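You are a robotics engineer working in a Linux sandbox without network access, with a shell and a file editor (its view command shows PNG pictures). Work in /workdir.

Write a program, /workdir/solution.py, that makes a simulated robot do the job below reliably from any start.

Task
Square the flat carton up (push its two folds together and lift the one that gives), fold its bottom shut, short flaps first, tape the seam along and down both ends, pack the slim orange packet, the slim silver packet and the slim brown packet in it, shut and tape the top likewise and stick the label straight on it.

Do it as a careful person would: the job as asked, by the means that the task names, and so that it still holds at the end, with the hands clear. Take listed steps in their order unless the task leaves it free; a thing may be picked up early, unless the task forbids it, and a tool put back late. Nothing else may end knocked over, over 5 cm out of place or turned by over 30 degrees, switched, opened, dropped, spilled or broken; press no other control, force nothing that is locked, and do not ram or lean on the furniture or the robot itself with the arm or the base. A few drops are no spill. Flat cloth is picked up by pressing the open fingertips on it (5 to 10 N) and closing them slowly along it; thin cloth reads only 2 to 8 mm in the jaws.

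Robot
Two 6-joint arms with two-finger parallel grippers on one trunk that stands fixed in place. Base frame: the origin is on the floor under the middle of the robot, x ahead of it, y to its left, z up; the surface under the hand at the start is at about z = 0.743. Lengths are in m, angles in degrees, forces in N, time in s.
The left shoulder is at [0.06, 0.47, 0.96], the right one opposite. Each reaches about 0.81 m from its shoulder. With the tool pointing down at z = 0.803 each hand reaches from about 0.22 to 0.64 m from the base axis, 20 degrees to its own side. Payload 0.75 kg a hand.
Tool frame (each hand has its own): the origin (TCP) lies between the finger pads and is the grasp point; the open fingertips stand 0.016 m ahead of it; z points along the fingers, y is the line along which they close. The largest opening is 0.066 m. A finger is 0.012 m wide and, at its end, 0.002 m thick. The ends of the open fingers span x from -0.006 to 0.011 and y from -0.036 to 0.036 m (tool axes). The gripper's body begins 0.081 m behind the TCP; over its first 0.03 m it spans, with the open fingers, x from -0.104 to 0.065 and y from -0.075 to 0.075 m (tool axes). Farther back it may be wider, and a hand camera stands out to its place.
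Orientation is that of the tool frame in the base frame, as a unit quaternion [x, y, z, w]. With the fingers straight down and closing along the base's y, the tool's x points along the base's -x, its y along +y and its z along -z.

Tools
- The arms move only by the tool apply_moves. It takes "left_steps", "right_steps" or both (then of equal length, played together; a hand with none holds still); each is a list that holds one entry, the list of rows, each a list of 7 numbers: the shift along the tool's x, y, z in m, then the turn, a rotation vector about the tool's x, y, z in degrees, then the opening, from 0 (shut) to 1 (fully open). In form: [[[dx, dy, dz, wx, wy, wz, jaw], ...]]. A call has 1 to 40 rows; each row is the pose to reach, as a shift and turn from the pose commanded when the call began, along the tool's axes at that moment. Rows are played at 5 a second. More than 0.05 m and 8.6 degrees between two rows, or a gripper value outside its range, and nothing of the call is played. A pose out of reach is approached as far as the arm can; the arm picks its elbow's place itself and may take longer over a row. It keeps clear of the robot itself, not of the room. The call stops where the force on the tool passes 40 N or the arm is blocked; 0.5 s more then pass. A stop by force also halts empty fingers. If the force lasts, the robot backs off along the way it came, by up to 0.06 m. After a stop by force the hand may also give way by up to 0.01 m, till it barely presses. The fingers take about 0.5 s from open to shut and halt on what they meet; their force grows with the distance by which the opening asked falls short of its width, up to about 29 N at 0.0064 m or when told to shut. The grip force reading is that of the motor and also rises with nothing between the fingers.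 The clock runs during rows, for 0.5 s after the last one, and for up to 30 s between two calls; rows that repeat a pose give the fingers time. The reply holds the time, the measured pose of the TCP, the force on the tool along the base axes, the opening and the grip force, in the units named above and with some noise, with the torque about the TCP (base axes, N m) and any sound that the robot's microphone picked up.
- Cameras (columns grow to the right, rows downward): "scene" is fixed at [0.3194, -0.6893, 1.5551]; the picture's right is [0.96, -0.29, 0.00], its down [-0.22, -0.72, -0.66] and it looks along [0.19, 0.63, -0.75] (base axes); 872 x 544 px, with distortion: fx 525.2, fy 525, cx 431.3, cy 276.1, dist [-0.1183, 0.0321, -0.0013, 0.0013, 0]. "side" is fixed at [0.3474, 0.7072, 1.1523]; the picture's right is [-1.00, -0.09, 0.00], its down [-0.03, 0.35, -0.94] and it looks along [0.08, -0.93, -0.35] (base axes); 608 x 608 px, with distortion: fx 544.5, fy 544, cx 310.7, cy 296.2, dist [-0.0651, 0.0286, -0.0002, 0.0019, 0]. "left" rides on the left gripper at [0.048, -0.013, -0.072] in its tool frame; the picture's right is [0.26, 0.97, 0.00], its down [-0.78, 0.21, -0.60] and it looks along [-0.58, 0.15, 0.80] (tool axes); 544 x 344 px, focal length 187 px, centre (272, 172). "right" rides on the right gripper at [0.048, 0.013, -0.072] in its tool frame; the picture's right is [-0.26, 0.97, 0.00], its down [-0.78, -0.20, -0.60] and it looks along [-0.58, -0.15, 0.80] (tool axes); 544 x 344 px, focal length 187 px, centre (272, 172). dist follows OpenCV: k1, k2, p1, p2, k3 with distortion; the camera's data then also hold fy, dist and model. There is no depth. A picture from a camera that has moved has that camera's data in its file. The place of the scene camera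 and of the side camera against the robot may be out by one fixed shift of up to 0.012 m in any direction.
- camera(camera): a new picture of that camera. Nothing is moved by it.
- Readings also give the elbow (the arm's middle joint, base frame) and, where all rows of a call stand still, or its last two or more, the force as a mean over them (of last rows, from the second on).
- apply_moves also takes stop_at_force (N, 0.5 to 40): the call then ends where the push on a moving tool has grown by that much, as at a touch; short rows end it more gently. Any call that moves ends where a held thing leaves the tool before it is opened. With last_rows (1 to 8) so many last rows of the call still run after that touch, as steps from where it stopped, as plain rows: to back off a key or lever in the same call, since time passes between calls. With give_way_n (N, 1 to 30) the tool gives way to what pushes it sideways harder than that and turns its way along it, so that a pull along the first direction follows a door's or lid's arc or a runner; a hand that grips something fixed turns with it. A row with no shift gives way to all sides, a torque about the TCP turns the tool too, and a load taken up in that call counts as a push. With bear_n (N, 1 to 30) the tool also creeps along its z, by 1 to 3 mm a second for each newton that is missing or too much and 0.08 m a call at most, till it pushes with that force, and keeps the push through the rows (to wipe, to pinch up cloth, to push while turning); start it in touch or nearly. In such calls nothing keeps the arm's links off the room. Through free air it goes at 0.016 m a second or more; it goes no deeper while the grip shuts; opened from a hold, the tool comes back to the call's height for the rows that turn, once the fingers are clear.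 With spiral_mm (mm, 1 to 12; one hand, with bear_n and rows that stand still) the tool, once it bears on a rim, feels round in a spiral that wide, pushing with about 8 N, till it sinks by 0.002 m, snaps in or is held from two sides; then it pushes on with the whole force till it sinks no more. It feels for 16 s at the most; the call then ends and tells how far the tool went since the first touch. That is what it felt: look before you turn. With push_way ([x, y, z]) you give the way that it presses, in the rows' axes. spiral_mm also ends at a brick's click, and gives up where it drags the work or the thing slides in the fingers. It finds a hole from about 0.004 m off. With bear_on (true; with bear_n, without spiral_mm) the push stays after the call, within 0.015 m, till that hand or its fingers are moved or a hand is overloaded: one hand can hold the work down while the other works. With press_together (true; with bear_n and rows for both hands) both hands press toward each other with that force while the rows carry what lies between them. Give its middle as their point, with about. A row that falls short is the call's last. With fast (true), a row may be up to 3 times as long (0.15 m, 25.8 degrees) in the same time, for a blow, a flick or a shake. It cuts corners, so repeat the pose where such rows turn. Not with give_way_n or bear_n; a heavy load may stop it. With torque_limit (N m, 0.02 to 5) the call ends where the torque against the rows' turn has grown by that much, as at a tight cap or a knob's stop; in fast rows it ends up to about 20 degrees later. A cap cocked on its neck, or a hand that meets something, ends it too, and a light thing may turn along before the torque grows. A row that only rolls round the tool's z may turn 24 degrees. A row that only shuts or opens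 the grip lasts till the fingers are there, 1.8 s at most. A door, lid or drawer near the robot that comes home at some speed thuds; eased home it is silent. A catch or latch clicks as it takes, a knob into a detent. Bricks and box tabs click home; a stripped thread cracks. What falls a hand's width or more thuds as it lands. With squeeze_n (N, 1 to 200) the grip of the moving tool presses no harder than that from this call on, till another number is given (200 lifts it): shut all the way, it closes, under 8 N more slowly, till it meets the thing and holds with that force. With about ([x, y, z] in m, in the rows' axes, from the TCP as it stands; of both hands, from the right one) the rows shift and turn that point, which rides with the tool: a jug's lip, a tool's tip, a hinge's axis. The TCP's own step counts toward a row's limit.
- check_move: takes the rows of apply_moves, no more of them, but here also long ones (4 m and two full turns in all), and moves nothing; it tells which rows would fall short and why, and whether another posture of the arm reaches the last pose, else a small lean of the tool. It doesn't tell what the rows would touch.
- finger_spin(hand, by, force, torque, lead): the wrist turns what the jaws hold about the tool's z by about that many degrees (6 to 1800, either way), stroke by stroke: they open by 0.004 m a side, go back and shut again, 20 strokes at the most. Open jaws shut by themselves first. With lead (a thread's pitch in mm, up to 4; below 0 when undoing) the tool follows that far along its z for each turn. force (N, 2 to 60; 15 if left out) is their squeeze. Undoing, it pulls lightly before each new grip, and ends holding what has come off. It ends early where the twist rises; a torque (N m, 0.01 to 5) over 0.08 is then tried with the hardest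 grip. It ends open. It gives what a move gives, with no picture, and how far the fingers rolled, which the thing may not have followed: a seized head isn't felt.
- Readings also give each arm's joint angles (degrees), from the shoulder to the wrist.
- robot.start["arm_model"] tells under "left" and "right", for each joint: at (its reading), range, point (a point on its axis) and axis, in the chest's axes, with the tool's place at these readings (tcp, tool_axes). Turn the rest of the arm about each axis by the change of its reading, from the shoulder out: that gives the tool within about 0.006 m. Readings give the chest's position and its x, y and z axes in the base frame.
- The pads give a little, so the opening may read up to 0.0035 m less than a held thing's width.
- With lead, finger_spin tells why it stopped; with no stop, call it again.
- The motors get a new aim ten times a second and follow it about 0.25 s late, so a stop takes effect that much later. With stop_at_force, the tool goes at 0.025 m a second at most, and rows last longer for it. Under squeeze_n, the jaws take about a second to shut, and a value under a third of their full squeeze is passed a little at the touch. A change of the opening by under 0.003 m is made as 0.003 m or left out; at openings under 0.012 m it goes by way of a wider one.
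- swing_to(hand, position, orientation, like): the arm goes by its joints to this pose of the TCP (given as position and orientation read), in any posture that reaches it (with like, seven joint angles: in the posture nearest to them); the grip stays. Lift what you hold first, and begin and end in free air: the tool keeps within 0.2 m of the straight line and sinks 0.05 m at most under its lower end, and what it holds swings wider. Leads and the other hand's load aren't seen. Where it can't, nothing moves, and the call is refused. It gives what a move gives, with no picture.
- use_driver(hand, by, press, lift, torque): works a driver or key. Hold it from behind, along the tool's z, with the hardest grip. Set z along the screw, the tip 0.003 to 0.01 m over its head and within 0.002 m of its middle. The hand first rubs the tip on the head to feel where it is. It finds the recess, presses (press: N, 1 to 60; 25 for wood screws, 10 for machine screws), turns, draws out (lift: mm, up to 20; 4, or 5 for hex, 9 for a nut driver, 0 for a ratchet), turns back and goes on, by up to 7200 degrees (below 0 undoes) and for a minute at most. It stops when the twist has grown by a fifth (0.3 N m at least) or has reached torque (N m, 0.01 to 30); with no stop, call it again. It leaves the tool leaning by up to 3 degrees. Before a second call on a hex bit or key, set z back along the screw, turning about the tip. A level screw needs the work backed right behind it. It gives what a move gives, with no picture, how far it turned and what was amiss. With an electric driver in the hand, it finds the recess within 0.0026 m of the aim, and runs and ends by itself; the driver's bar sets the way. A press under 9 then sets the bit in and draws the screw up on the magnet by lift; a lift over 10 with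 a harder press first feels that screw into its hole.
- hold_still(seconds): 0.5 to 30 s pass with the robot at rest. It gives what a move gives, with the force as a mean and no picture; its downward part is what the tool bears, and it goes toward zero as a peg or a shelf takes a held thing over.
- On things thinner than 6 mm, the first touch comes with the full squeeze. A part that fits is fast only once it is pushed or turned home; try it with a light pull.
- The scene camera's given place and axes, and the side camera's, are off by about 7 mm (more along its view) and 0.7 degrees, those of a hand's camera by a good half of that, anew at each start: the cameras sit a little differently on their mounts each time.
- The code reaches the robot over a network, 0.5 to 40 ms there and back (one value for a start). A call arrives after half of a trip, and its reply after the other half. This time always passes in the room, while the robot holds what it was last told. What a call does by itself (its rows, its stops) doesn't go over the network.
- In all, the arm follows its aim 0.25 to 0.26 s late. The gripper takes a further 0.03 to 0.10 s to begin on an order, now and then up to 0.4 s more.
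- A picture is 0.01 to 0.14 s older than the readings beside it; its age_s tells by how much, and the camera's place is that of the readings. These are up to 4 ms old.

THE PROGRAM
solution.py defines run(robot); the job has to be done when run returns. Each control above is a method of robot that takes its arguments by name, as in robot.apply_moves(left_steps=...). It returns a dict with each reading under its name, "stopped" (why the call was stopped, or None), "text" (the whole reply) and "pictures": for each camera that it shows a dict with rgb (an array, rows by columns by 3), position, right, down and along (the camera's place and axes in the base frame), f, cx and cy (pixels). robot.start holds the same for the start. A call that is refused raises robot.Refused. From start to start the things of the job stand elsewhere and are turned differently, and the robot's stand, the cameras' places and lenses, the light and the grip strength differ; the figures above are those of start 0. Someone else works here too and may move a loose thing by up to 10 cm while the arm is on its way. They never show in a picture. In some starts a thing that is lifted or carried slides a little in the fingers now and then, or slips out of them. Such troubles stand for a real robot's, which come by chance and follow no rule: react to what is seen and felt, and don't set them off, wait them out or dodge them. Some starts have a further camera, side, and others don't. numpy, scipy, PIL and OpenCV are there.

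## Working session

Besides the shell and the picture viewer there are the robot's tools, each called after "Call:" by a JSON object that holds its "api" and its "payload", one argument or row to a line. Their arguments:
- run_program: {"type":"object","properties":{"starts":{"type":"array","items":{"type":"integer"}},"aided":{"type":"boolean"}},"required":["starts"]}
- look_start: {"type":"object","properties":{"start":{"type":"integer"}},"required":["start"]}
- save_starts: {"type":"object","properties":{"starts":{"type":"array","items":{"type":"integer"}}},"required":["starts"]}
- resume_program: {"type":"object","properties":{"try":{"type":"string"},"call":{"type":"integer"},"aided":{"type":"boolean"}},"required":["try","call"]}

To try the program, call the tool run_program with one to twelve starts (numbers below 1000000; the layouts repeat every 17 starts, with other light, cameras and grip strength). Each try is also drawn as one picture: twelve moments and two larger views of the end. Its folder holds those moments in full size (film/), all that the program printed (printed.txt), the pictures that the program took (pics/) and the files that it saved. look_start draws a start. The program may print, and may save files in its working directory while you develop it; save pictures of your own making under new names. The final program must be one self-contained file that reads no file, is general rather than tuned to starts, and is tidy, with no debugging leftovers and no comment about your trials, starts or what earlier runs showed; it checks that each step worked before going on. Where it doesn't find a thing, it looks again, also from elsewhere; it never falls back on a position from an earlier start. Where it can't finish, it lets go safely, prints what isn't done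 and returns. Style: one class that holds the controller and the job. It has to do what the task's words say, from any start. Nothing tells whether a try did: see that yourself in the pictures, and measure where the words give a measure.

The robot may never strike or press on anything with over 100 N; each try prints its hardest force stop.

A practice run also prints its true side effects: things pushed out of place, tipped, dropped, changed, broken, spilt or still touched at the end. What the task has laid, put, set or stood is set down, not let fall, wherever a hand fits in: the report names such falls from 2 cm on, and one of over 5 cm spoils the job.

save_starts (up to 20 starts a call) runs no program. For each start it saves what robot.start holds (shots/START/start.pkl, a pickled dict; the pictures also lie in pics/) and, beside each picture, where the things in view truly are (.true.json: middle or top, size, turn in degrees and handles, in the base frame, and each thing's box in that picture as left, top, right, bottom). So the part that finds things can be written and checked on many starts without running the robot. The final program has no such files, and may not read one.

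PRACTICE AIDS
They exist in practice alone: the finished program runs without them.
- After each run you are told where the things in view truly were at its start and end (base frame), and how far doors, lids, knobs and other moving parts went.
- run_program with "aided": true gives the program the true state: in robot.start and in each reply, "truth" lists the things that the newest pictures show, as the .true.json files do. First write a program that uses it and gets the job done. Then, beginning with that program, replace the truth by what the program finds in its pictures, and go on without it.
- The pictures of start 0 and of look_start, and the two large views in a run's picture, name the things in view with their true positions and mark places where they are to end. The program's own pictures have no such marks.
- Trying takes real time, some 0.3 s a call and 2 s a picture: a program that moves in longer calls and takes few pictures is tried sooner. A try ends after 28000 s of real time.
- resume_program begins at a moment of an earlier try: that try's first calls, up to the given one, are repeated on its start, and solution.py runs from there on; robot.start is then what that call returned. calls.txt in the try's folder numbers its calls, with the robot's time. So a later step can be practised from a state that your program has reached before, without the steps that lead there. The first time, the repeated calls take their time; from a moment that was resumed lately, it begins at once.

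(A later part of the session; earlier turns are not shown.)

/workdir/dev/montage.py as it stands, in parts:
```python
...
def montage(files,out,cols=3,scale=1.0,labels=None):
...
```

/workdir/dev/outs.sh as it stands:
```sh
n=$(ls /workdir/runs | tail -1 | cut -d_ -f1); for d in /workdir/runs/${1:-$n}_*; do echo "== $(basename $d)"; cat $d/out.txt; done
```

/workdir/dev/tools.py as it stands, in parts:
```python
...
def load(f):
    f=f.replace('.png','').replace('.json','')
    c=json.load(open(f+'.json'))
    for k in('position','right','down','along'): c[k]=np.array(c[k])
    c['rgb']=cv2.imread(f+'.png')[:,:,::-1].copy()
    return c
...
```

Call:
{"api": "run_program", "payload": {
  "starts": [0,3,10,7],
  "aided": true
}}

```text
start 0: the program ran to its end; ended at 291 s after 191 calls; force stops 0; side effects: none; picture: runs/051_start0/film.png
truly, at the start (base frame, m): flat carton middle [0.492, -0.134, 0.744], turned -95.0 degrees; slim orange packet middle [0.389, 0.081, 0.754], turned -105.0 degrees; flat carton inside top [0.447, -0.13, 0.831], turned -95.0 degrees; slim silver packet middle [0.479, 0.113, 0.754], turned -95.0 degrees; slim brown packet middle [0.564, 0.106, 0.754], turned -97.0 degrees; label middle [0.655, 0.112, 0.818], turned -95.0 degrees; flat carton left bottom flap middle [0.405, -0.091, 0.751], turned to 0.0 degrees (shut 90.0, open 0.0); flat carton front bottom flap middle [0.398, -0.125, 0.744], turned to 0.0 degrees (shut 90.0, open 0.0); flat carton back bottom flap middle [0.383, -0.295, 0.754], turned to 0.0 degrees (shut 90.0, open 0.0); flat carton left wall middle [0.495, -0.099, 0.751], turned to 2.0 degrees (shut 90.0, open 0.0); flat carton right bottom flap middle [0.383, -0.33, 0.747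], turned to -0.0 degrees (shut 90.0, open 0.0); flat carton back wall middle [0.476, -0.303, 0.754], turned to 178.0 degrees (shut 90.0, open 0.0); flat carton left top flap middle [0.584, -0.107, 0.751], turned to 0.0 degrees (shut 90.0, open 0.0); flat carton right wall middle [0.473, -0.338, 0.747], turned to 2.0 degrees (shut 90.0, open 0.0); flat carton front top flap middle [0.585, -0.142, 0.744], turned to 0.0 degrees (shut 90.0, open 0.0); flat carton back top flap middle [0.57, -0.312, 0.754], turned to 0.0 degrees (shut 90.0, open 0.0)
truly, at the end (base frame, m): flat carton middle [0.541, -0.305, 0.878], turned 83.0 degrees; slim orange packet middle [0.396, 0.095, 0.754], turned -107.0 degrees; flat carton inside top [0.455, -0.293, 0.923], turned 83.0 degrees; slim silver packet middle [0.479, 0.113, 0.754], turned -95.0 degrees; slim brown packet middle [0.564, 0.106, 0.754], turned -97.0 degrees; label middle [0.655, 0.112, 0.818], turned -95.0 degrees; flat carton back bottom flap middle [0.368, -0.29, 0.973], turned to -0.9 degrees (shut 90.0, open 0.0); flat carton left bottom flap middle [0.441, -0.398, 0.964], turned to 27.2 degrees (shut 90.0, open 0.0); flat carton back wall middle [0.368, -0.29, 0.879], turned to 87.5 degrees (shut 90.0, open 0.0); flat carton left wall middle [0.439, -0.418, 0.879], turned to 92.5 degrees (shut 90.0, open 0.0); flat carton right bottom flap middle [0.47, -0.182, 0.968], turned to 7.4 degrees (shut 90.0, open 0.0); flat carton front bottom flap middle [0.553, -0.306, 0.971], turned to -15.8 degrees (shut 90.0, open 0.0); flat carton right wall middle [0.47, -0.176, 0.879], turned to 92.5 degrees (shut 90.0, open 0.0); flat carton back top flap middle [0.368, -0.29, 0.785], turned to 0.7 degrees (shut 90.0,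 open 0.0); flat carton left top flap middle [0.439, -0.419, 0.789], turned to -1.2 degrees (shut 90.0, open 0.0); flat carton front top flap middle [0.535, -0.304, 0.785], turned to 8.3 degrees (shut 90.0, open 0.0)
truly, parts that move: flat carton left bottom flap turns from 90 (shut) to 0 (open) degrees: 0 at the start, 0 to 49.9 on the way, 27.2 at the end; flat carton front bottom flap turns from 90 (shut) to 0 (open) degrees: 0 at the start, -31.5 to 1.3 on the way, -15.8 at the end; flat carton back bottom flap turns from 90 (shut) to 0 (open) degrees: 0 at the start, -8 to 0.1 on the way, -0.9 at the end; flat carton left wall turns from 90 (shut) to 0 (open) degrees: 2 at the start, 2 to 135 on the way, 92.5 at the end; flat carton right bottom flap turns from 90 (shut) to 0 (open) degrees: -0 at the start, -0 to 21.5 on the way, 7.4 at the end; flat carton back wall turns from 90 (shut) to 0 (open) degrees: 178 at the start, 45 to 178 on the way, 87.5 at the end; flat carton left top flap turns from 90 (shut) to 0 (open) degrees: 0 at the start, -7.9 to 0 on the way, -1.2 at the end; flat carton right wall turns from 90 (shut) to 0 (open) degrees: 2 at the start, 2 to 135 on the way, 92.5 at the end

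start 3: the program ran to its end; ended at 852 s after 591 calls; force stops 0; side effects: none; picture: runs/051_start3/film.png
truly, at the start (base frame, m): flat carton middle [0.499, -0.101, 0.746], turned -105.0 degrees; slim orange packet middle [0.356, 0.145, 0.756], turned -88.0 degrees; flat carton inside top [0.456, -0.089, 0.833], turned -105.0 degrees; slim silver packet middle [0.44, 0.206, 0.756], turned -87.0 degrees; slim brown packet middle [0.55, 0.158, 0.756], turned -91.0 degrees; label middle [0.641, 0.147, 0.82], turned -94.0 degrees; flat carton front bottom flap middle [0.408, -0.076, 0.746], turned to 0.0 degrees (shut 90.0, open 0.0); flat carton left bottom flap middle [0.421, -0.043, 0.753], turned to 0.0 degrees (shut 90.0, open 0.0); flat carton back bottom flap middle [0.364, -0.24, 0.756], turned to 0.0 degrees (shut 90.0, open 0.0); flat carton left wall middle [0.508, -0.067, 0.753], turned to 2.0 degrees (shut 90.0, open 0.0); flat carton right bottom flap middle [0.358, -0.275, 0.749], turned to -0.0 degrees (shut 90.0, open 0.0); flat carton back wall middle [0.454, -0.264, 0.756], turned to 178.0 degrees (shut 90.0, open 0.0); finger loop middle [0.172, 0.724, 0.771], turned 3.0 degrees; flat carton right wall middle [0.445, -0.299, 0.749], turned to 2.0 degrees (shut 90.0, open 0.0); flat carton left top flap middle [0.595, -0.09, 0.753], turned to 0.0 degrees (shut 90.0, open 0.0); flat carton front top flap middle [0.589, -0.125, 0.746], turned to 0.0 degrees (shut 90.0, open 0.0)
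truly, at the end (base frame, m): flat carton middle [0.475, -0.011, 0.881], turned 156.0 degrees; slim orange packet middle [0.356, 0.145, 0.756], turned -88.0 degrees; flat carton inside top [0.44, -0.091, 0.926], turned 156.0 degrees; slim silver packet middle [0.44, 0.206, 0.756], turned -87.0 degrees; slim brown packet middle [0.55, 0.158, 0.756], turned -91.0 degrees; label middle [0.641, 0.147, 0.82], turned -94.0 degrees; flat carton left bottom flap middle [0.511, -0.121, 0.928], turned to 90.0 degrees (shut 90.0, open 0.0); flat carton right bottom flap middle [0.367, -0.059, 0.928], turned to 90.0 degrees (shut 90.0, open 0.0); flat carton left wall middle [0.55, -0.139, 0.881], turned to 89.1 degrees (shut 90.0, open 0.0); flat carton right wall middle [0.327, -0.041, 0.881], turned to 89.1 degrees (shut 90.0, open 0.0); flat carton back bottom flap middle [0.42, -0.13, 0.932], turned to 90.2 degrees (shut 90.0, open 0.0); flat carton front bottom flap middle [0.457, -0.051, 0.932], turned to 90.2 degrees (shut 90.0, open 0.0); flat carton back wall middle [0.403, -0.169, 0.881], turned to 90.9 degrees (shut 90.0, open 0.0); flat carton left top flap middle [0.55, -0.139, 0.791], turned to 0.0 degrees (shut 90.0, open 0.0); flat carton right top flap middle [0.327, -0.041, 0.791], turned to -0.0 degrees (shut 90.0, open 0.0); flat carton back top flap middle [0.403, -0.168, 0.787], turned to 1.5 degrees (shut 90.0, open 0.0)
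truly, parts that move: flat carton front bottom flap turns from 90 (shut) to 0 (open) degrees: 0 at the start, -9.9 to 90.3 on the way, 90.2 at the end; flat carton left bottom flap turns from 90 (shut) to 0 (open) degrees: 0 at the start, 0 to 144 on the way, 90 at the end; flat carton back bottom flap turns from 90 (shut) to 0 (open) degrees: 0 at the start, -12.8 to 90.3 on the way, 90.2 at the end; flat carton left wall turns from 90 (shut) to 0 (open) degrees: 2 at the start, 2 to 135 on the way, 89.1 at the end; flat carton right bottom flap turns from 90 (shut) to 0 (open) degrees: -0 at the start, -0 to 140.6 on the way, 90 at the end; flat carton back wall turns from 90 (shut) to 0 (open) degrees: 178 at the start, 45 to 178 on the way, 90.9 at the end; flat carton right wall turns from 90 (shut) to 0 (open) degrees: 2 at the start, 2 to 135 on the way, 89.1 at the end; flat carton left top flap turns from 90 (shut) to 0 (open) degrees: 0 at the start, 0 to 0 on the way, 0 at the end

start 10: the program ran to its end; ended at 316 s after 216 calls; force stops 0; side effects: parcel back bottom is still touched; parcel front bottom is still touched; picture: runs/051_start10/film.png
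truly, at the start (base frame, m): flat carton middle [0.413, 0.0, 0.746], turned -82.0 degrees; slim orange packet middle [0.299, 0.311, 0.756], turned 91.0 degrees; flat carton inside top [0.369, -0.006, 0.833], turned -82.0 degrees; slim silver packet middle [0.405, 0.243, 0.756], turned -92.0 degrees; slim brown packet middle [0.491, 0.248, 0.756], turned -85.0 degrees; label middle [0.588, 0.278, 0.82], turned -69.0 degrees; flat carton left bottom flap middle [0.319, 0.022, 0.753], turned to 0.0 degrees (shut 90.0, open 0.0); flat carton front bottom flap middle [0.32, -0.013, 0.746], turned to 0.0 degrees (shut 90.0, open 0.0); flat carton left wall middle [0.408, 0.035, 0.753], turned to 2.0 degrees (shut 90.0, open 0.0); flat carton back bottom flap middle [0.344, -0.181, 0.756], turned to 0.0 degrees (shut 90.0, open 0.0); flat carton back wall middle [0.437, -0.168, 0.756], turned to 178.0 degrees (shut 90.0, open 0.0); flat carton left top flap middle [0.497, 0.047, 0.753], turned to 0.0 degrees (shut 90.0, open 0.0); flat carton front top flap middle [0.506, 0.013, 0.746], turned to 0.0 degrees (shut 90.0, open 0.0); flat carton right bottom flap middle [0.352, -0.215, 0.749], turned to -0.0 degrees (shut 90.0, open 0.0); flat carton right wall middle [0.441, -0.203, 0.749], turned to 2.0 degrees (shut 90.0, open 0.0); flat carton back top flap middle [0.529, -0.155, 0.756], turned to 0.0 degrees (shut 90.0, open 0.0)
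truly, at the end (base frame, m): flat carton middle [0.341, -0.204, 0.982], turned 121.0 degrees; slim orange packet middle [0.299, 0.311, 0.756], turned 91.0 degrees; flat carton inside top [0.284, -0.264, 0.93], turned 121.0 degrees; slim silver packet middle [0.405, 0.243, 0.756], turned -92.0 degrees; slim brown packet middle [0.491, 0.248, 0.756], turned -85.0 degrees; label middle [0.588, 0.278, 0.82], turned -69.0 degrees; flat carton left bottom flap middle [0.301, -0.359, 0.987], turned to 35.1 degrees (shut 90.0, open 0.0); flat carton left wall middle [0.384, -0.353, 0.964], turned to 95.6 degrees (shut 90.0, open 0.0); flat carton front bottom flap middle [0.261, -0.231, 1.023], turned to -2.6 degrees (shut 90.0, open 0.0); flat carton left top flap middle [0.461, -0.326, 0.926], turned to 0.0 degrees (shut 90.0, open 0.0); flat carton front top flap middle [0.421, -0.176, 0.942], turned to 0.4 degrees (shut 90.0, open 0.0); flat carton back bottom flap middle [0.23, -0.343, 0.881], turned to -10.9 degrees (shut 90.0, open 0.0); flat carton back wall middle [0.312, -0.311, 0.848], turned to 84.4 degrees (shut 90.0, open 0.0); flat carton right bottom flap middle [0.216, -0.207, 0.913], turned to 43.4 degrees (shut 90.0, open 0.0); flat carton back top flap middle [0.392, -0.282, 0.81], turned to 2.2 degrees (shut 90.0, open 0.0); flat carton right wall middle [0.269, -0.162, 0.866], turned to 95.6 degrees (shut 90.0, open 0.0)
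truly, parts that move: flat carton left bottom flap turns from 90 (shut) to 0 (open) degrees: 0 at the start, 0 to 62.1 on the way, 35.1 at the end; flat carton front bottom flap turns from 90 (shut) to 0 (open) degrees: 0 at the start, -10.7 to 1.3 on the way, -2.6 at the end; flat carton left wall turns from 90 (shut) to 0 (open) degrees: 2 at the start, 2 to 135 on the way, 95.6 at the end; flat carton back bottom flap turns from 90 (shut) to 0 (open) degrees: 0 at the start, -26.3 to 0.1 on the way, -10.9 at the end; flat carton back wall turns from 90 (shut) to 0 (open) degrees: 178 at the start, 45 to 178 on the way, 84.4 at the end; flat carton left top flap turns from 90 (shut) to 0 (open) degrees: 0 at the start, 0 to 0 on the way, 0 at the end; flat carton front top flap turns from 90 (shut) to 0 (open) degrees: 0 at the start, -2.6 to 13 on the way, 0.4 at the end; flat carton right bottom flap turns from 90 (shut) to 0 (open) degrees: -0 at the start, -0 to 75.6 on the way, 43.4 at the end

start 7: the program ran to its end; ended at 1068 s after 673 calls; force stops 0; side effects: none; picture: runs/051_start7/film.png
truly, at the start (base frame, m): flat carton middle [0.422, 0.0, 0.732], turned -101.0 degrees; slim orange packet middle [0.269, 0.298, 0.742], turned 94.0 degrees; flat carton inside top [0.378, 0.008, 0.819], turned -101.0 degrees; slim silver packet middle [0.362, 0.264, 0.742], turned 89.0 degrees; slim brown packet middle [0.45, 0.232, 0.742], turned -87.0 degrees; label middle [0.56, 0.212, 0.805], turned -107.0 degrees; flat carton front bottom flap middle [0.33, 0.018, 0.732], turned to 0.0 degrees (shut 90.0, open 0.0); flat carton left bottom flap middle [0.341, 0.052, 0.739], turned to 0.0 degrees (shut 90.0, open 0.0);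 flat carton back bottom flap middle [0.297, -0.149, 0.742], turned to 0.0 degrees (shut 90.0, open 0.0); flat carton left wall middle [0.429, 0.034, 0.739], turned to 2.0 degrees (shut 90.0, open 0.0); flat carton back wall middle [0.389, -0.167, 0.742], turned to 178.0 degrees (shut 90.0, open 0.0); flat carton right bottom flap middle [0.294, -0.184, 0.735], turned to -0.0 degrees (shut 90.0, open 0.0); flat carton right wall middle [0.382, -0.202, 0.735], turned to 2.0 degrees (shut 90.0, open 0.0); label feeder middle [0.585, 0.205, 0.768], turned -107.0 degrees; flat carton front top flap middle [0.514, -0.018, 0.732], turned to 0.0 degrees (shut 90.0, open 0.0); flat carton left top flap middle [0.517, 0.017, 0.739], turned to 0.0 degrees (shut 90.0, open 0.0)
truly, at the end (base frame, m): flat carton middle [0.445, -0.005, 0.782], turned -25.0 degrees; slim orange packet middle [0.439, -0.034, 0.749], turned -25.0 degrees; flat carton inside top [0.408, -0.084, 0.738], turned -25.0 degrees; slim silver packet middle [0.384, -0.136, 0.749], turned -25.0 degrees; slim brown packet middle [0.408, -0.083, 0.749], turned -26.0 degrees; label middle [0.391, -0.118, 0.835], turned -115.0 degrees; flat carton back top flap middle [0.39, -0.123, 0.833], turned to 90.2 degrees (shut 90.0, open 0.0); flat carton back wall middle [0.372, -0.162, 0.782], turned to 90.1 degrees (shut 90.0, open 0.0); red tape gun middle [0.488, -0.404, 0.759], turned 24.0 degrees; flat carton front top flap middle [0.427, -0.044, 0.833], turned to 90.2 degrees (shut 90.0, open 0.0); flat carton left top flap middle [0.337, -0.05, 0.829], turned to 90.4 degrees (shut 90.0, open 0.0); flat carton right top flap middle [0.48, -0.117, 0.829], turned to 90.0 degrees (shut 90.0, open 0.0); flat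 carton left wall middle [0.298, -0.032, 0.782], turned to 89.9 degrees (shut 90.0, open 0.0); label feeder middle [0.585, 0.205, 0.768], turned -107.0 degrees; flat carton right wall middle [0.519, -0.136, 0.782], turned to 89.9 degrees (shut 90.0, open 0.0); flat carton back bottom flap middle [0.39, -0.123, 0.732], turned to 90.0 degrees (shut 90.0, open 0.0)
truly, parts that move: flat carton front bottom flap turns from 90 (shut) to 0 (open) degrees: 0 at the start, -7.7 to 90.4 on the way, 90 at the end; flat carton left bottom flap turns from 90 (shut) to 0 (open) degrees: 0 at the start, 0 to 152.7 on the way, 89.7 at the end; flat carton back bottom flap turns from 90 (shut) to 0 (open) degrees: 0 at the start, -9.1 to 90.4 on the way, 90 at the end; flat carton left wall turns from 90 (shut) to 0 (open) degrees: 2 at the start, 2 to 135 on the way, 89.9 at the end; flat carton back wall turns from 90 (shut) to 0 (open) degrees: 178 at the start, 45 to 178 on the way, 90.1 at the end; flat carton right bottom flap turns from 90 (shut) to 0 (open) degrees: -0 at the start, -0 to 148.5 on the way, 89.9 at the end; flat carton right wall turns from 90 (shut) to 0 (open) degrees: 2 at the start, 2 to 135 on the way, 89.9 at the end; flat carton front top flap turns from 90 (shut) to 0 (open) degrees: 0 at the start, -1.1 to 90.3 on the way, 90.2 at the end
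```

```bash
cd /workdir/dev; sh outs.sh | cut -c1-220 | awk '/^== /{n=0} {n++; if(n<48) print}'
```

```text
== 051_start0
  adjust 0.94 err 8,2,0 0.0 -1.7,-0.3,0.4,3.8,-1.5,1.8 -1.2,0.3,-0.6,3.9,-1.7,-0.9
CK 69 0:get_bearings t 113.1 c 0.492,-0.134,0.744 y-95 t0 w2 b0,-0,0,0 t0,-0,0,0
  label 76 err -2,0 1.0 score 0.66
CK 76 1:find_feeder t 122.8 c 0.492,-0.134,0.744 y-95 t0 w2 b0,-0,0,0 t0,-0,0,0
  > open_up [10, 10] room 1.0 1.0
  lying 80 err 8,2,0 0.2 skew 2 score 0.54
  lying 98 err 9,9,0 0.4 skew 26 score 0.57
CK 98 2:open_carton t 159.3 c 0.491,-0.138,0.744 y-95 t0 w26 b0,-0,1,0 t0,-0,0,0
  > square_up [10, 10] room 1.0 1.0
  lying 102 err 9,8,0 0.4 skew 26 score 0.53
  lying 117 err 8,3,0 0.4 skew 86 score 0.68
CK 117 3:square_carton t 201.9 c 0.488,-0.180,0.744 y-92 t0 w87 b0,-0,1,0 t0,-0,0,0
  > stand_up [(15, 0, 0), (15, 180, 0)] room 1.0 1.0
  lying 121 err 9,1,0 0.1 skew 86 score 0.71
CK 127 4:stand_carton t 227.1 c 0.464,-0.012,0.879 y156 t90 w86 b0,-0,1,0 t0,-0,2,-0
  box 132 moved 7 err -5,6 -4.1 score 0.72 at 0.432,-0.083 -28
  > fold_short_flaps [0, 0] room 1.0 1.0
  box 136 moved 5 err -6,1 -3.3 score 0.47 at 0.431,-0.087 -27
!! 151 ['seal:1238', 'ready_box:840', 'view_box:836', 'find_box:827'] c 0.541,-0.305,0.878 y83 t90 w92 b27,7,-16,-1 t-1,-1,8,1
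Couldn't shut and tape the bottom: the box isn't in sight
!! 160 ['seal:1235', 'ready_box:840', 'view_box:836', 'find_box:827'] c 0.541,-0.305,0.878 y83 t90 w92 b27,7,-16,-1 t-1,-1,8,1
Couldn't shut and tape the bottom: the box isn't in sight
!! 169 ['seal:1235', 'ready_box:840', 'view_box:836', 'find_box:827'] c 0.541,-0.305,0.878 y83 t90 w92 b27,7,-16,-1 t-1,-1,8,1
Couldn't shut and tape the bottom: the box isn't in sight
!! 178 ['seal:1235', 'ready_box:840', 'view_box:836', 'find_box:827'] c 0.541,-0.305,0.878 y83 t90 w92 b27,7,-16,-1 t-1,-1,8,1
Couldn't shut and tape the bottom: the box isn't in sight
!! 187 ['seal:1235', 'ready_box:840', 'view_box:836', 'find_box:827'] c 0.541,-0.305,0.878 y83 t90 w92 b27,7,-16,-1 t-1,-1,8,1
Couldn't shut and tape the bottom: the box isn't in sight
GAVE UP 5
== 051_start10
  adjust 0.94 err 4,4,1 0.8 -1.5,-0.1,0.1,1.9,1.4,-2.1 2.5,0.1,-0.4,-4.7,-2.7,-2.6
CK 69 0:get_bearings t 110.2 c 0.413,0.000,0.746 y-82 t0 w2 b0,-0,0,0 t0,-0,0,0
  label 76 err -3,4 1.4 score 0.68
CK 76 1:find_feeder t 119.6 c 0.413,0.000,0.746 y-82 t0 w2 b0,-0,0,0 t0,-0,0,0
  > open_up [5, 10] room 1.0 1.0
  lying 80 err 4,4,1 0.7 skew 2 score 0.55
  lying 94 err 3,4,1 0.5 skew 2 score 0.80
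!! 94 ['open_carton:1220'] c 0.411,-0.021,0.746 y-79 t0 w2 b0,-0,0,0 t0,-0,0,0
Couldn't open the carton: the carton stays flat
  lying 103 err 4,4,1 0.4 skew 2 score 0.85
  > open_up [0, 10] room 1.0 1.0
  lying 107 err 4,4,1 0.4 skew 2 score 0.54
  lying 123 err 4,7,1 1.2 skew 26 score 0.70
CK 123 2:open_carton t 185.1 c 0.412,-0.024,0.746 y-80 t0 w26 b0,-0,0,0 t0,-0,0,0
  > square_up [0, 10] room 1.0 1.0
  lying 127 err 5,8,1 1.0 skew 26 score 0.53
  lying 142 err 7,1,1 0.2 skew 92 score 0.73
CK 142 3:square_carton t 228.9 c 0.423,-0.067,0.746 y-78 t0 w88 b0,-0,1,0 t0,-0,0,0
  > stand_up [(15, 0, 0), (15, 180, 0)] room 1.0 1.0
  lying 146 err 7,1,1 0.3 skew 89 score 0.62
CK 152 4:stand_carton t 254.2 c 0.458,-0.007,0.881 y155 t90 w87 b0,-0,1,0 t0,-0,1,0
  box 157 moved 8 err -7,5 -0.4 score 0.78 at 0.418,-0.076 -25
  > fold_short_flaps [0, 0] room 1.0 1.0
  box 161 moved 5 err -4,2 -0.3 score 0.50 at 0.421,-0.080 -25
!! 176 ['seal:1238', 'ready_box:840', 'view_box:836', 'find_box:827'] c 0.341,-0.204,0.982 y121 t144 w96 b35,43,-3,-11 t0,-0,0,2
Couldn't shut and tape the bottom: the box isn't in sight
!! 185 ['seal:1235', 'ready_box:840', 'view_box:836', 'find_box:827'] c 0.341,-0.204,0.982 y121 t144 w96 b35,43,-3,-11 t0,-0,0,2
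Couldn't shut and tape the bottom: the box isn't in sight
!! 194 ['seal:1235', 'ready_box:840', 'view_box:836', 'find_box:827'] c 0.341,-0.204,0.982 y121 t144 w96 b35,43,-3,-11 t0,-0,0,2
Couldn't shut and tape the bottom: the box isn't in sight
!! 203 ['seal:1235', 'ready_box:840', 'view_box:836', 'find_box:827'] c 0.341,-0.204,0.982 y121 t144 w96 b35,43,-3,-11 t0,-0,0,2
Couldn't shut and tape the bottom: the box isn't in sight
!! 212 ['seal:1235', 'ready_box:840', 'view_box:836', 'find_box:827'] c 0.341,-0.204,0.982 y121 t144 w96 b35,43,-3,-11 t0,-0,0,2
Couldn't shut and tape the bottom: the box isn't in sight
GAVE UP 5
== 051_start3
  adjust 0.89 err 3,8,1 0.7 -0.3,-0.1,0.1,-1.1,0.6,2.1 1.1,-0.1,0.2,-0.6,-2.9,-1.1
CK 71 0:get_bearings t 127.0 c 0.499,-0.101,0.746 y-105 t0 w2 b0,-0,0,0 t0,-0,0,0
  label 78 err -5,2 0.8 score 0.73
CK 78 1:find_feeder t 137.8 c 0.499,-0.101,0.746 y-105 t0 w2 b0,-0,0,0 t0,-0,0,0
  > open_up [10, 10] room 1.0 1.0
  lying 82 err 3,8,1 0.7 skew 2 score 0.56
  lying 99 err 4,12,1 1.4 skew 26 score 0.61
CK 99 2:open_carton t 173.4 c 0.499,-0.101,0.746 y-105 t0 w26 b0,-0,0,0 t0,-0,0,0
  > square_up [10, 10] room 1.0 1.0
  lying 103 err 5,12,1 1.6 skew 26 score 0.54
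  lying 118 err 4,10,1 1.7 skew 86 score 0.65
CK 118 3:square_carton t 216.3 c 0.489,-0.145,0.746 y-102 t0 w88 b0,-0,1,0 t0,-0,0,0
  > stand_up [(15, 0, 0), (15, 180, 0)] room 1.0 1.0
  lying 122 err 4,9,1 0.8 skew 86 score 0.70
CK 128 4:stand_carton t 239.4 c 0.470,-0.013,0.881 y155 t90 w88 b0,-0,1,0 t0,-0,1,0
  box 133 moved 8 err -5,-1 0.6 score 0.73 at 0.432,-0.084 -24
  > fold_short_flaps [0, 5] room 1.0 1.0
  box 137 moved 1 err -5,-2 -0.1 score 0.53 at 0.432,-0.085 -25
  box 152 moved 6 err -3,2 -0.6 score 0.39 at 0.427,-0.082 -24
  > fold_long_flaps [0, 0] room 1.0 1.0
  box 156 moved 2 err -4,-0 0.5 score 0.35 at 0.426,-0.084 -22
  box 172 moved 11 err -2,2 1.9 score 0.67 at 0.437,-0.081 -23
  gun 177 moved 93 err 7,0 1.6 score 0.29 106
  > take_gun [-4, -12] room 1.0 0.6
  gun 180 moved 0 err 7,-0 1.0 score 0.42 100
  hold 187 -7,-0,-1 sag 51 roller err 6,2,3 rot -1.2,0.1,0.7 n 99
  > tape_seam [12, 12] r@1031 q3 room 1.0 0.3
  hold 192 -8,-0,-2 sag 50 roller err 1,-2,-1 rot -0.5,-0.2,-0.9 n 139
  hold 201 -8,1,-1 sag 52 roller err 0,-3,1 rot -0.8,-0.2,-1.1 n 126
  hold 213 -7,1,-4 sag 53 roller err -0,-3,5 rot -0.2,1.2,-1.0 n 109
   >> 220 roll:1031 move heard: snap
  box 234 moved 4 err -2,-1 -0.0 score 0.73 at 0.439,-0.085 -24
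  tape 241 ##################........#######################
!! 241 ['seal:1248', 'check_tape:1077'] c 0.473,-0.013,0.881 y156 t90 w89 b90,90,90,90 t0,-0,0,1
Couldn't shut and tape the bottom: the tape has a gap
  box 250 moved 0 err -2,-1 0.2 score 0.76 at 0.439,-0.085 -24
  > fold_long_flaps [0, 0] room 1.0 1.0
  box 254 moved 1 err -2,-2 0.1 score 0.65 at 0.439,-0.086 -24
  box 270 moved 2 err -3,0 0.9 score 0.59 at 0.438,-0.084 -23
  gun 275 moved 4 err 7,2 1.4 score 0.57 177
  > take_gun [-4, -4] room 1.0 1.0
  gun 278 moved 2 err 9,1 1.2 score 0.41 109
  hold 284 -5,-0,-2 sag 50 roller err 7,3,3 rot -1.1,-0.1,0.8 n 102
  > tape_seam [12, 12] room 1.0 1.0
  hold 289 -4,-0,-2 sag 49 roller err 0,-0,1 rot 0.5,-0.8,-0.3 n 137
  hold 298 -6,-0,-1 sag 50 roller err 0,-3,2 rot -1.1,-0.3,-1.5 n 129
== 051_start7
  adjust 0.93 err -1,2,-3 0.5 -2.0,-0.2,0.7,3.6,1.2,2.3 0.6,0.2,0.4,-1.1,-1.6,2.5
CK 69 0:get_bearings t 101.9 c 0.422,0.000,0.732 y-101 t0 w2 b0,-0,0,0 t0,-0,0,0
  label 76 err -6,1 0.2 score 0.75
CK 76 1:find_feeder t 112.7 c 0.422,0.000,0.732 y-101 t0 w2 b0,-0,0,0 t0,-0,0,0
  > open_up [10, 5] room 1.0 1.0
  lying 80 err -1,1,-3 0.4 skew 2 score 0.54
  lying 98 err -1,7,-3 1.7 skew 26 score 0.53
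CK 98 2:open_carton t 150.7 c 0.422,-0.004,0.732 y-102 t0 w27 b0,-0,0,0 t0,-0,0,0
  > square_up [15, 10] room 1.0 1.0
  lying 102 err 0,8,-3 1.1 skew 26 score 0.50
  lying 117 err 1,7,-3 0.9 skew 86 score 0.65
CK 117 3:square_carton t 196.0 c 0.413,-0.051,0.732 y-102 t0 w89 b0,-0,1,0 t0,-0,0,0
  > stand_up [(15, 0, 0), (15, 180, 0)] room 1.0 0.8
  lying 121 err -1,1,-3 0.8 skew 89 score 0.65
CK 127 4:stand_carton t 221.0 c 0.461,-0.009,0.867 y156 t90 w86 b0,-0,1,-0 t0,-0,0,-0
  box 132 moved 8 err -8,4 -0.3 score 0.72 at 0.417,-0.083 -24
  > fold_short_flaps [0, 0] room 1.0 1.0
  box 136 moved 2 err -6,2 -1.4 score 0.55 at 0.419,-0.084 -25
  box 151 moved 6 err 0,3 -1.6 score 0.40 at 0.414,-0.087 -27
  > fold_long_flaps [0, 0] room 1.0 1.0
  box 155 moved 2 err -1,2 0.8 score 0.36 at 0.412,-0.088 -24
  box 171 moved 2 err 3,5 1.3 score 0.54 at 0.414,-0.088 -25
  gun 176 moved 16 err 4,-0 0.8 score 0.59 155
  > take_gun [-4, 8] room 1.0 1.0
  gun 180 moved 0 err 4,-1 0.6 score 0.18 74
  hold 189 -5,-1,-3 sag 48 roller err 4,0,3 rot -0.3,-0.7,0.4 n 52
  > tape_seam [12, 12] room 1.0 1.0
  hold 194 -5,1,-4 sag 48 roller err -1,-3,-3 rot 2.3,-0.1,-1.9 n 127
  hold 203 -6,-0,-4 sag 48 roller err -0,-4,-2 rot -0.4,0.1,-2.4 n 109
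  hold 215 -7,0,-4 sag 45 roller err 1,-3,10 rot -0.5,-2.7,-2.0 n 86
   >> 222 roll:1031 move heard: snap
  box 237 moved 3 err 2,0 0.4 score 0.76 at 0.417,-0.090 -25
  tape 244 ##########################..#####################
!! 244 ['seal:1248', 'check_tape:1077'] c 0.453,-0.014,0.867 y155 t90 w90 b93,92,90,90 t0,-0,1,2
Couldn't shut and tape the bottom: the tape has a gap
  box 253 moved 0 err 2,0 0.3 score 0.73 at 0.417,-0.090 -25
  > fold_long_flaps [0, 0] room 1.0 1.0
  box 257 moved 2 err 3,0 0.3 score 0.63 at 0.419,-0.090 -25
  box 273 moved 2 err 2,4 1.0 score 0.51 at 0.417,-0.091 -24
  gun 278 moved 6 err 5,-1 1.3 score 0.56 171
  > take_gun [-4, 0] room 1.0 1.0
  gun 281 moved 1 err 4,-1 0.8 score 0.16 68
  hold 287 -4,-1,-4 sag 48 roller err 3,-1,0 rot 1.0,0.1,0.3 n 51
  > tape_seam [12, 12] room 1.0 1.0
  hold 292 -3,0,-3 sag 46 roller err -1,-3,-1 rot -0.8,-0.2,-2.0 n 120
  hold 301 -5,0,-4 sag 47 roller err -1,-3,-1 rot -0.6,-0.1,-2.1 n 100
```

```bash
cd /workdir/dev; sed -n '48,$p' ../runs/051_start7/out.txt | grep -v -E "^  (hold|box|gun)" | cut -c1-200; grep -E "tape [0-9]" ../runs/051_start3/out.txt; for s in 0 10 3 7; do echo == $s; grep -E "bend|fold_short" ../runs/051_start$s/log.txt | grep -v -E " (left|right|scene)$" | head -11 | cut -c1-200; done
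```

```text
   >> 320 roll:1031 move heard: snap
  tape 342 #################################################
CK 342 5:seal t 547.7 c 0.456,-0.016,0.867 y156 t90 w90 b93,92,90,90 t0,-0,1,1
  > turn_over [(30, 0), (20, 25)] l@875 obst room 0.4 1.0
CK 362 6:right_box t 586.0 c 0.423,0.005,0.782 y-10 t90 w90 b91,91,90,90 t0,0,1,1
  > place_box [(15, 0, 0), (15, 0, 0)] room 1.0 1.0
  packet orange 388 err 66,11 4 score 0.08
  > pack orange 1 [(180, 24), (0, 20)] room 0.9 1.0
  > pack orange 1 [(180, 24), (0, 20)] room 0.9 1.0
  packet orange 391 err -0,8 1 score 0.42
CK 408 7:pack_packet t 653.6 c 0.449,-0.005,0.782 y-26 t90 w90 b90,90,90,90 t-0,0,1,0
  > shove 1 [0, 180] room 1.0 1.0
CK 423 8:make_room t 685.5 c 0.450,-0.003,0.782 y-26 t90 w90 b90,90,90,90 t-0,0,1,0
  packet silver 435 err -89,161 4 score 0.38
  > pack silver -1 [(0, 24), (0, 20)] room 1.0 1.0
  > pack silver -1 [(0, 24), (0, 20)] room 1.0 1.0
  packet silver 438 err 3,2 0 score 0.44
CK 455 9:pack_packet t 733.9 c 0.450,-0.003,0.782 y-26 t90 w90 b90,90,90,90 t-0,0,1,0
  > shove -1 [0, 0] room 1.0 1.0
CK 469 10:make_room t 762.1 c 0.450,-0.003,0.782 y-26 t90 w90 b90,90,90,90 t-0,0,1,0
  packet brown 481 err -2,-8 0 score 0.40
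  > pack brown 0 [(0, 24), (0, 20)] room 1.0 1.0
  > pack brown 0 [(0, 24), (0, 20)] room 1.0 1.0
  packet brown 484 err -1,-7 -1 score 0.61
CK 499 11:pack_packet t 803.6 c 0.450,-0.002,0.782 y-26 t90 w90 b90,90,90,90 t-0,0,1,0
  > fold_short_flaps [0, 0] room 1.0 1.0
  > fold_long_flaps [0, 0] room 0.9 1.0
  > take_gun [-4, 4] room 1.0 1.0
  > tape_seam [12, 24] room 1.0 1.0
   >> 594 roll:1031 move heard: snap
  tape 616 #################################################
CK 616 12:seal t 986.3 c 0.451,-0.002,0.782 y-26 t90 w90 b90,90,90,90 t90,90,90,90
  label 628 err -4,1 0.2 score 0.83
  > stick_label [25, 20] room 0.5 1.0
  label 631 err -2,1 0.2 score 0.96
CK 673 13:label_box t 1067.6 c 0.445,-0.005,0.782 y-25 t90 w90 b90,90,90,90 t90,90,90,90
  tape 241 ##################........#######################
  tape 338 ###################.......#######################
  tape 438 ####################.......######################
  tape 587 ###################.......#######################
== 0
133 fold_short_flaps:935 travel | l e -0,-1,-1 F -2,3,-2 w0 | r e 0,-1,1 F -2,-1,-1 w0 | c 0.464,-0.012,0.879 y156 t90 w86 b0,-0,1,0 t0,-0,2,-0
137 fold_short_flaps:937 move | l e 1,0,1 F 1,-1,2 w0 | r e 2,-0,-2 F 5,4,2 w0 | c 0.464,-0.012,0.879 y156 t90 w86 b0,-0,1,0 t0,-0,2,-0
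138 bend:931 move | l e -8,-3,-2 F -7,8,2 w0 | r e 6,-6,0 F 9,2,4 w0 | c 0.477,-0.032,0.879 y156 t90 w74 b28,19,-6,-3 t0,-0,1,-0
139 bend:931 move | l e -19,-6,-3 F -10,11,5 w0 | r e 19,-18,12 F 5,-5,14 w0 | c 0.479,-0.057,0.879 y163 t90 w64 b42,22,-20,-8 t0,-1,1,-0
140 bend:931 move | l e -23,-7,-3 F -9,10,4 w0 | r e 26,-22,27 F 2,-5,20 w0 | c 0.478,-0.067,0.879 y172 t90 w55 b46,9,-31,-3 t-0,-1,4,-0
141 bend:931 move | l e -10,-5,5 F -4,6,8 w0 | r e 19,-7,49 F -4,-2,30 w0 | c 0.479,-0.056,0.877 y175 t89 w56 b47,11,-31,-5 t-5,-1,4,-2
142 bend:931 move | l e 5,-5,22 F 1,3,14 w0 | r e 10,8,64 F -18,-11,33 w0 | c 0.481,-0.048,0.875 y176 t88 w58 b48,16,-30,-7 t-8,-2,19,-2
143 fold_short_flaps:941 wait | c 0.481,-0.048,0.875 y176 t88 w59 b50,16,-31,-7 t-8,-2,19,-2
144 bend:931 move | l e -11,-4,-2 F -0,-4,1 w0 | r e 26,-11,40 F 10,-0,13 w0 | c 0.480,-0.056,0.877 y175 t89 w59 b50,12,-32,-4 t-5,-1,14,-2
145 bend:931 move | l e -24,-10,-5 F -2,-3,0 w0 | r e 18,-19,8 F 6,-2,1 w0 | c 0.460,-0.072,0.879 y177 t90 w55 b44,7,-29,-2 t-2,-1,7,-2
146 fold_short_flaps:944 move | l e -0,2,-2 F 0,-1,-2 w0 | r e -1,1,-1 F -4,-4,-3 w0 | c 0.485,-0.053,0.916 y164 t82 w75 b22,7,-16,-1 t-1,-1,7,1
== 10
158 fold_short_flaps:935 travel | l e -1,1,-1 F -1,4,-1 w0 | r e -2,-0,-1 F -5,-4,-3 w0 | c 0.458,-0.007,0.881 y155 t90 w87 b0,-0,1,0 t0,-0,1,0
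162 fold_short_flaps:937 move | l e -1,-1,0 F 0,-0,2 w0 | r e -0,2,-1 F 6,4,1 w0 | c 0.458,-0.007,0.881 y155 t90 w87 b0,-0,1,0 t0,-0,1,0
163 bend:931 move | l e -6,-2,-1 F -6,8,1 w0 | r e 2,-1,-1 F 8,2,3 w0 | c 0.461,-0.015,0.881 y154 t90 w82 b31,27,-2,-2 t0,-0,1,0
164 bend:931 move | l e -5,-3,5 F -6,6,6 w0 | r e 10,-10,6 F 4,-2,9 w0 | c 0.461,-0.016,0.881 y154 t90 w82 b47,54,-6,-8 t0,-0,1,4
165 bend:931 move | l e 1,-2,23 F -7,12,17 w0 | r e 19,-17,18 F 3,-6,18 w0 | c 0.459,-0.021,0.881 y154 t90 w82 b58,66,-9,-14 t0,-0,-3,4
166 bend:931 move | l e 18,3,42 F -2,13,25 w0 | r e 12,-6,41 F -9,-7,27 w0 | c 0.463,-0.012,0.881 y154 t90 w82 b58,70,-9,-18 t0,-0,4,4
167 bend:931 move | l e 38,9,57 F 4,14,30 w0 | r e 3,13,56 F -16,-7,30 w0 | c 0.469,0.000,0.879 y154 t90 w82 b60,72,-10,-20 t0,-0,12,4
168 fold_short_flaps:941 wait | c 0.469,0.001,0.879 y154 t90 w82 b62,76,-11,-26 t0,-0,13,4
169 bend:931 move | l e 16,4,31 F 2,2,15 w0 | r e 16,-9,32 F -0,-6,14 w0 | c 0.463,-0.012,0.881 y154 t90 w83 b62,76,-9,-23 t0,-0,13,2
170 bend:931 move | l e -4,-4,2 F 1,-5,2 w0 | r e 10,-9,3 F 3,-0,0 w0 | c 0.437,-0.010,0.881 y155 t90 w88 b49,73,-1,-12 t0,-0,13,2
171 fold_short_flaps:944 move | l e 1,-0,-3 F 0,-0,-2 w0 | r e -1,-0,-2 F -4,-3,-3 w0 | c 0.473,-0.033,0.921 y155 t89 w88 b28,44,-1,-12 t0,-0,0,1
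== 3
134 fold_short_flaps:935 travel | l e -0,-0,-0 F -2,3,-2 w0 | r e -2,0,-1 F -5,-4,-3 w0 | c 0.470,-0.013,0.881 y155 t90 w88 b0,-0,1,0 t0,-0,1,0
138 fold_short_flaps:937 move | l e 1,-1,0 F 0,-0,2 w0 | r e 2,1,-1 F 6,4,1 w0 | c 0.470,-0.013,0.881 y155 t90 w88 b0,-0,1,0 t0,-0,1,0
139 bend:931 move | l e -4,-1,-2 F -7,7,2 w0 | r e 3,-1,-0 F 7,2,3 w0 | c 0.473,-0.020,0.881 y155 t90 w83 b33,26,-2,-1 t0,-0,1,0
140 bend:931 move | l e -1,-0,6 F -4,6,7 w0 | r e 4,-4,4 F 3,-1,12 w0 | c 0.473,-0.020,0.881 y155 t90 w83 b54,53,-6,-6 t0,-0,1,0
141 bend:931 move | l e 8,3,20 F -4,12,16 w0 | r e 12,-11,20 F -2,-6,19 w0 | c 0.473,-0.021,0.881 y155 t90 w83 b64,68,-10,-13 t0,-0,0,0
142 bend:931 move | l e 10,5,-2 F 1,4,2 w0 | r e 2,-4,-0 F -1,-1,5 w0 | c 0.461,-0.013,0.881 y157 t90 w88 b126,116,-1,-1 t0,-0,1,0
143 bend:931 move | l e 10,4,4 F 3,4,4 w0 | r e -2,8,8 F -9,-3,7 w0 | c 0.463,-0.009,0.881 y158 t90 w87 b144,136,-1,-1 t0,-0,4,0
144 fold_short_flaps:941 wait | c 0.464,-0.009,0.881 y158 t90 w86 b144,141,-1,-1 t0,-0,4,0
145 bend:931 move | l e -0,-0,-2 F 3,-5,1 w0 | r e 3,-1,3 F 3,2,0 w0 | c 0.462,-0.013,0.881 y157 t90 w88 b111,111,-2,-1 t0,-0,1,0
146 bend:931 move | l e 1,-1,-0 F 3,-6,1 w0 | r e -1,1,-3 F 0,-0,-2 w0 | c 0.461,-0.012,0.881 y157 t90 w88 b87,84,-2,-1 t0,-0,1,0
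147 fold_short_flaps:944 move | l e 1,1,-1 F 1,-2,-0 w0 | r e -0,0,-2 F -4,-3,-2 w0 | c 0.461,-0.012,0.881 y157 t90 w88 b87,84,-2,-1 t0,-0,1,0
== 7
133 fold_short_flaps:935 travel | l e -2,0,-0 F -1,4,-0 w0 | r e -2,0,1 F -4,-4,-1 w0 | c 0.461,-0.009,0.867 y156 t90 w86 b0,-0,1,-0 t0,-0,1,-0
137 fold_short_flaps:937 move | l e -1,0,-0 F -0,-0,1 w0 | r e 0,2,-1 F 4,3,2 w0 | c 0.461,-0.009,0.867 y156 t90 w86 b1,-0,1,-0 t0,-0,1,-0
138 bend:931 move | l e -6,-1,-2 F -6,7,1 w0 | r e 3,-3,-1 F 8,2,2 w0 | c 0.464,-0.020,0.867 y155 t90 w81 b33,24,-4,-2 t0,-0,1,-0
139 bend:931 move | l e -4,-1,5 F -5,7,8 w0 | r e 10,-9,7 F 2,-4,11 w0 | c 0.464,-0.021,0.867 y155 t90 w81 b49,53,-8,-9 t0,-0,0,-0
140 bend:931 move | l e 4,3,2 F -2,3,4 w0 | r e 10,-10,1 F 3,-1,5 w0 | c 0.450,-0.018,0.867 y155 t90 w88 b90,92,-2,-1 t0,-0,-1,-0
141 bend:931 move | l e 5,2,-1 F -0,2,2 w0 | r e 4,-3,4 F 0,1,8 w0 | c 0.453,-0.012,0.867 y156 t90 w88 b120,122,-1,-1 t0,-0,-1,-0
142 bend:931 move | l e 1,0,1 F 0,3,3 w0 | r e 1,-0,3 F -6,-2,4 w0 | c 0.452,-0.013,0.867 y156 t90 w88 b153,148,-2,-1 t0,-0,2,-0
143 fold_short_flaps:941 wait | c 0.452,-0.013,0.867 y156 t90 w87 b153,148,-2,-1 t0,-0,2,-0
144 bend:931 move | l e 1,2,-3 F 3,-5,0 w0 | r e 1,-1,-3 F 4,3,-1 w0 | c 0.452,-0.014,0.867 y156 t90 w88 b116,117,-2,-1 t0,-0,2,-0
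145 bend:931 move | l e 1,1,-2 F 3,-5,1 w0 | r e -2,2,-2 F 1,0,-2 w0 | c 0.451,-0.014,0.867 y155 t90 w88 b97,97,-2,-1 t0,-0,2,-0
146 fold_short_flaps:944 move | l e 0,1,-1 F 1,-1,-0 w0 | r e -1,0,-1 F -1,-1,-1 w0 | c 0.451,-0.014,0.867 y155 t90 w88 b97,97,-2,-1 t0,-0,2,-0
```

```bash
cd /workdir/dev; cat show.py; cat off.py | head -40; grep -E "check_tape|look_from" ../runs/051_start3/log.txt | grep -E " (left|right|scene)$" | head -8; grep -E "check_tape|look_from" ../runs/051_start7/log.txt | grep -E " (left|right|scene)$" | head -8
```

```text
"""show.py run cols scale n n n -> v/m.png"""
import sys,pickle,cv2; from montage import montage
montage([cv2.resize(pickle.load(open(f'/workdir/runs/{sys.argv[1]}/v{int(n):03d}.pkl','rb'))['pic']['rgb'][:,:,::-1],(544,344),interpolation=cv2.INTER_AREA) for n in sys.argv[4:]],'/workdir/v/m.png',int(sys.argv[2]),float(sys.argv[3]))
"""offline helpers for sol.py on old (core2) pictures"""
import sys,glob,json,pickle,time; sys.path.insert(0,'/workdir/dev')
import tools; from fit_cam import flat_truth; from montage import montage
from sol import *
np.set_printoptions(precision=3,suppress=True,linewidth=200)
class R:
    def __init__(s,n): s.start=pickle.load(open(f'/workdir/shots/{n}/start.pkl','rb'))
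def truth(n):
    T={}
    for f in glob.glob(f'/workdir/shots/{n}/pics/*.true.json'):
        for t in json.load(open(f))['things']: T[t['name']]=t
    return T
def oldview(p,f):
    c=tools.load(f); p.reading={**{h+'_joint angles':np.insert(c['q'][h],2,0) for h in HANDS},**{h+'_gripper_width':c['width'][h] for h in HANDS}}
    v=p.digest(f.split('/')[-1].split('_')[1],c); v['truth']=c['truth']; return v
def draw(p,v,things,reach=.005,mask=True):
    im=v['rgb'][:,:,::-1].astype(np.uint8).copy(); e=p.eye(v)
    if mask: im[v['robot']]=im[v['robot']]//2+np.uint8([60,0,40])
    for shape,F in things:
        for c,_ in shape:
            for u in project(v,e,at(F,outline(c,at(inverse(F),e[:3,3]),.004)[0])):
                if abs(u).max()<1e4: cv2.circle(im,tuple(u.astype(int)),0,(255,0,0),-1)
        for u in edge_matches(v,e,shape,F,reach)[1]: cv2.circle(im,tuple(u.astype(int)),1,(0,255,0),-1)
    return im
def view(run,n,p=None):
    d=pickle.load(open(f'/workdir/runs/{run}/v{n:03d}.pkl','rb'))
    p=p or CartonPacker(R(0)); p.zero_error,p.mount_error,p.cast=d['cal']; p.reading=d['reading']; v=p.digest(d['name'],d['pic']); v['truth']=d['T']; return p,v
74 look_from:567 look left
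77 look_from:567 look left
175 look_from:567 look right
235 check_tape:1073 look scene
238 look_from:567 look left
241 look_from:567 look right
273 look_from:567 look right
332 check_tape:1073 look scene
72 look_from:567 look left
75 look_from:567 look left
174 look_from:567 look right
238 check_tape:1073 look scene
241 look_from:567 look left
244 look_from:567 look right
276 look_from:567 look right
336 check_tape:1073 look scene
```

```bash
cd /workdir/dev; cat > show2.py <<'E'
"""show2.py cols scale run:n[:x0,y0,x1,y1] ... -> v/m.png"""
import sys,pickle,cv2,glob; from montage import montage
ims=[]
for a in sys.argv[3:]:
    r,n,*c=a.split(':'); im=pickle.load(open(f'/workdir/runs/{r.replace("_","_start")}/v{int(n):03d}.pkl','rb'))['pic']['rgb'][:,:,::-1]
    if c: x0,y0,x1,y1=map(int,c[0].split(',')); im=im[y0:y1,x0:x1]
    ims.append(cv2.resize(im,(544,344),interpolation=cv2.INTER_AREA if im.shape[1]>544 else cv2.INTER_CUBIC))
montage(ims,'/workdir/v/m.png',int(sys.argv[1]),float(sys.argv[2]))
E
python show2.py 3 0.8 051_3:235:200,120,560,350 051_3:238 051_3:241 051_7:238:200,120,560,350 051_7:241 051_7:244
```

```text
(no output)
```

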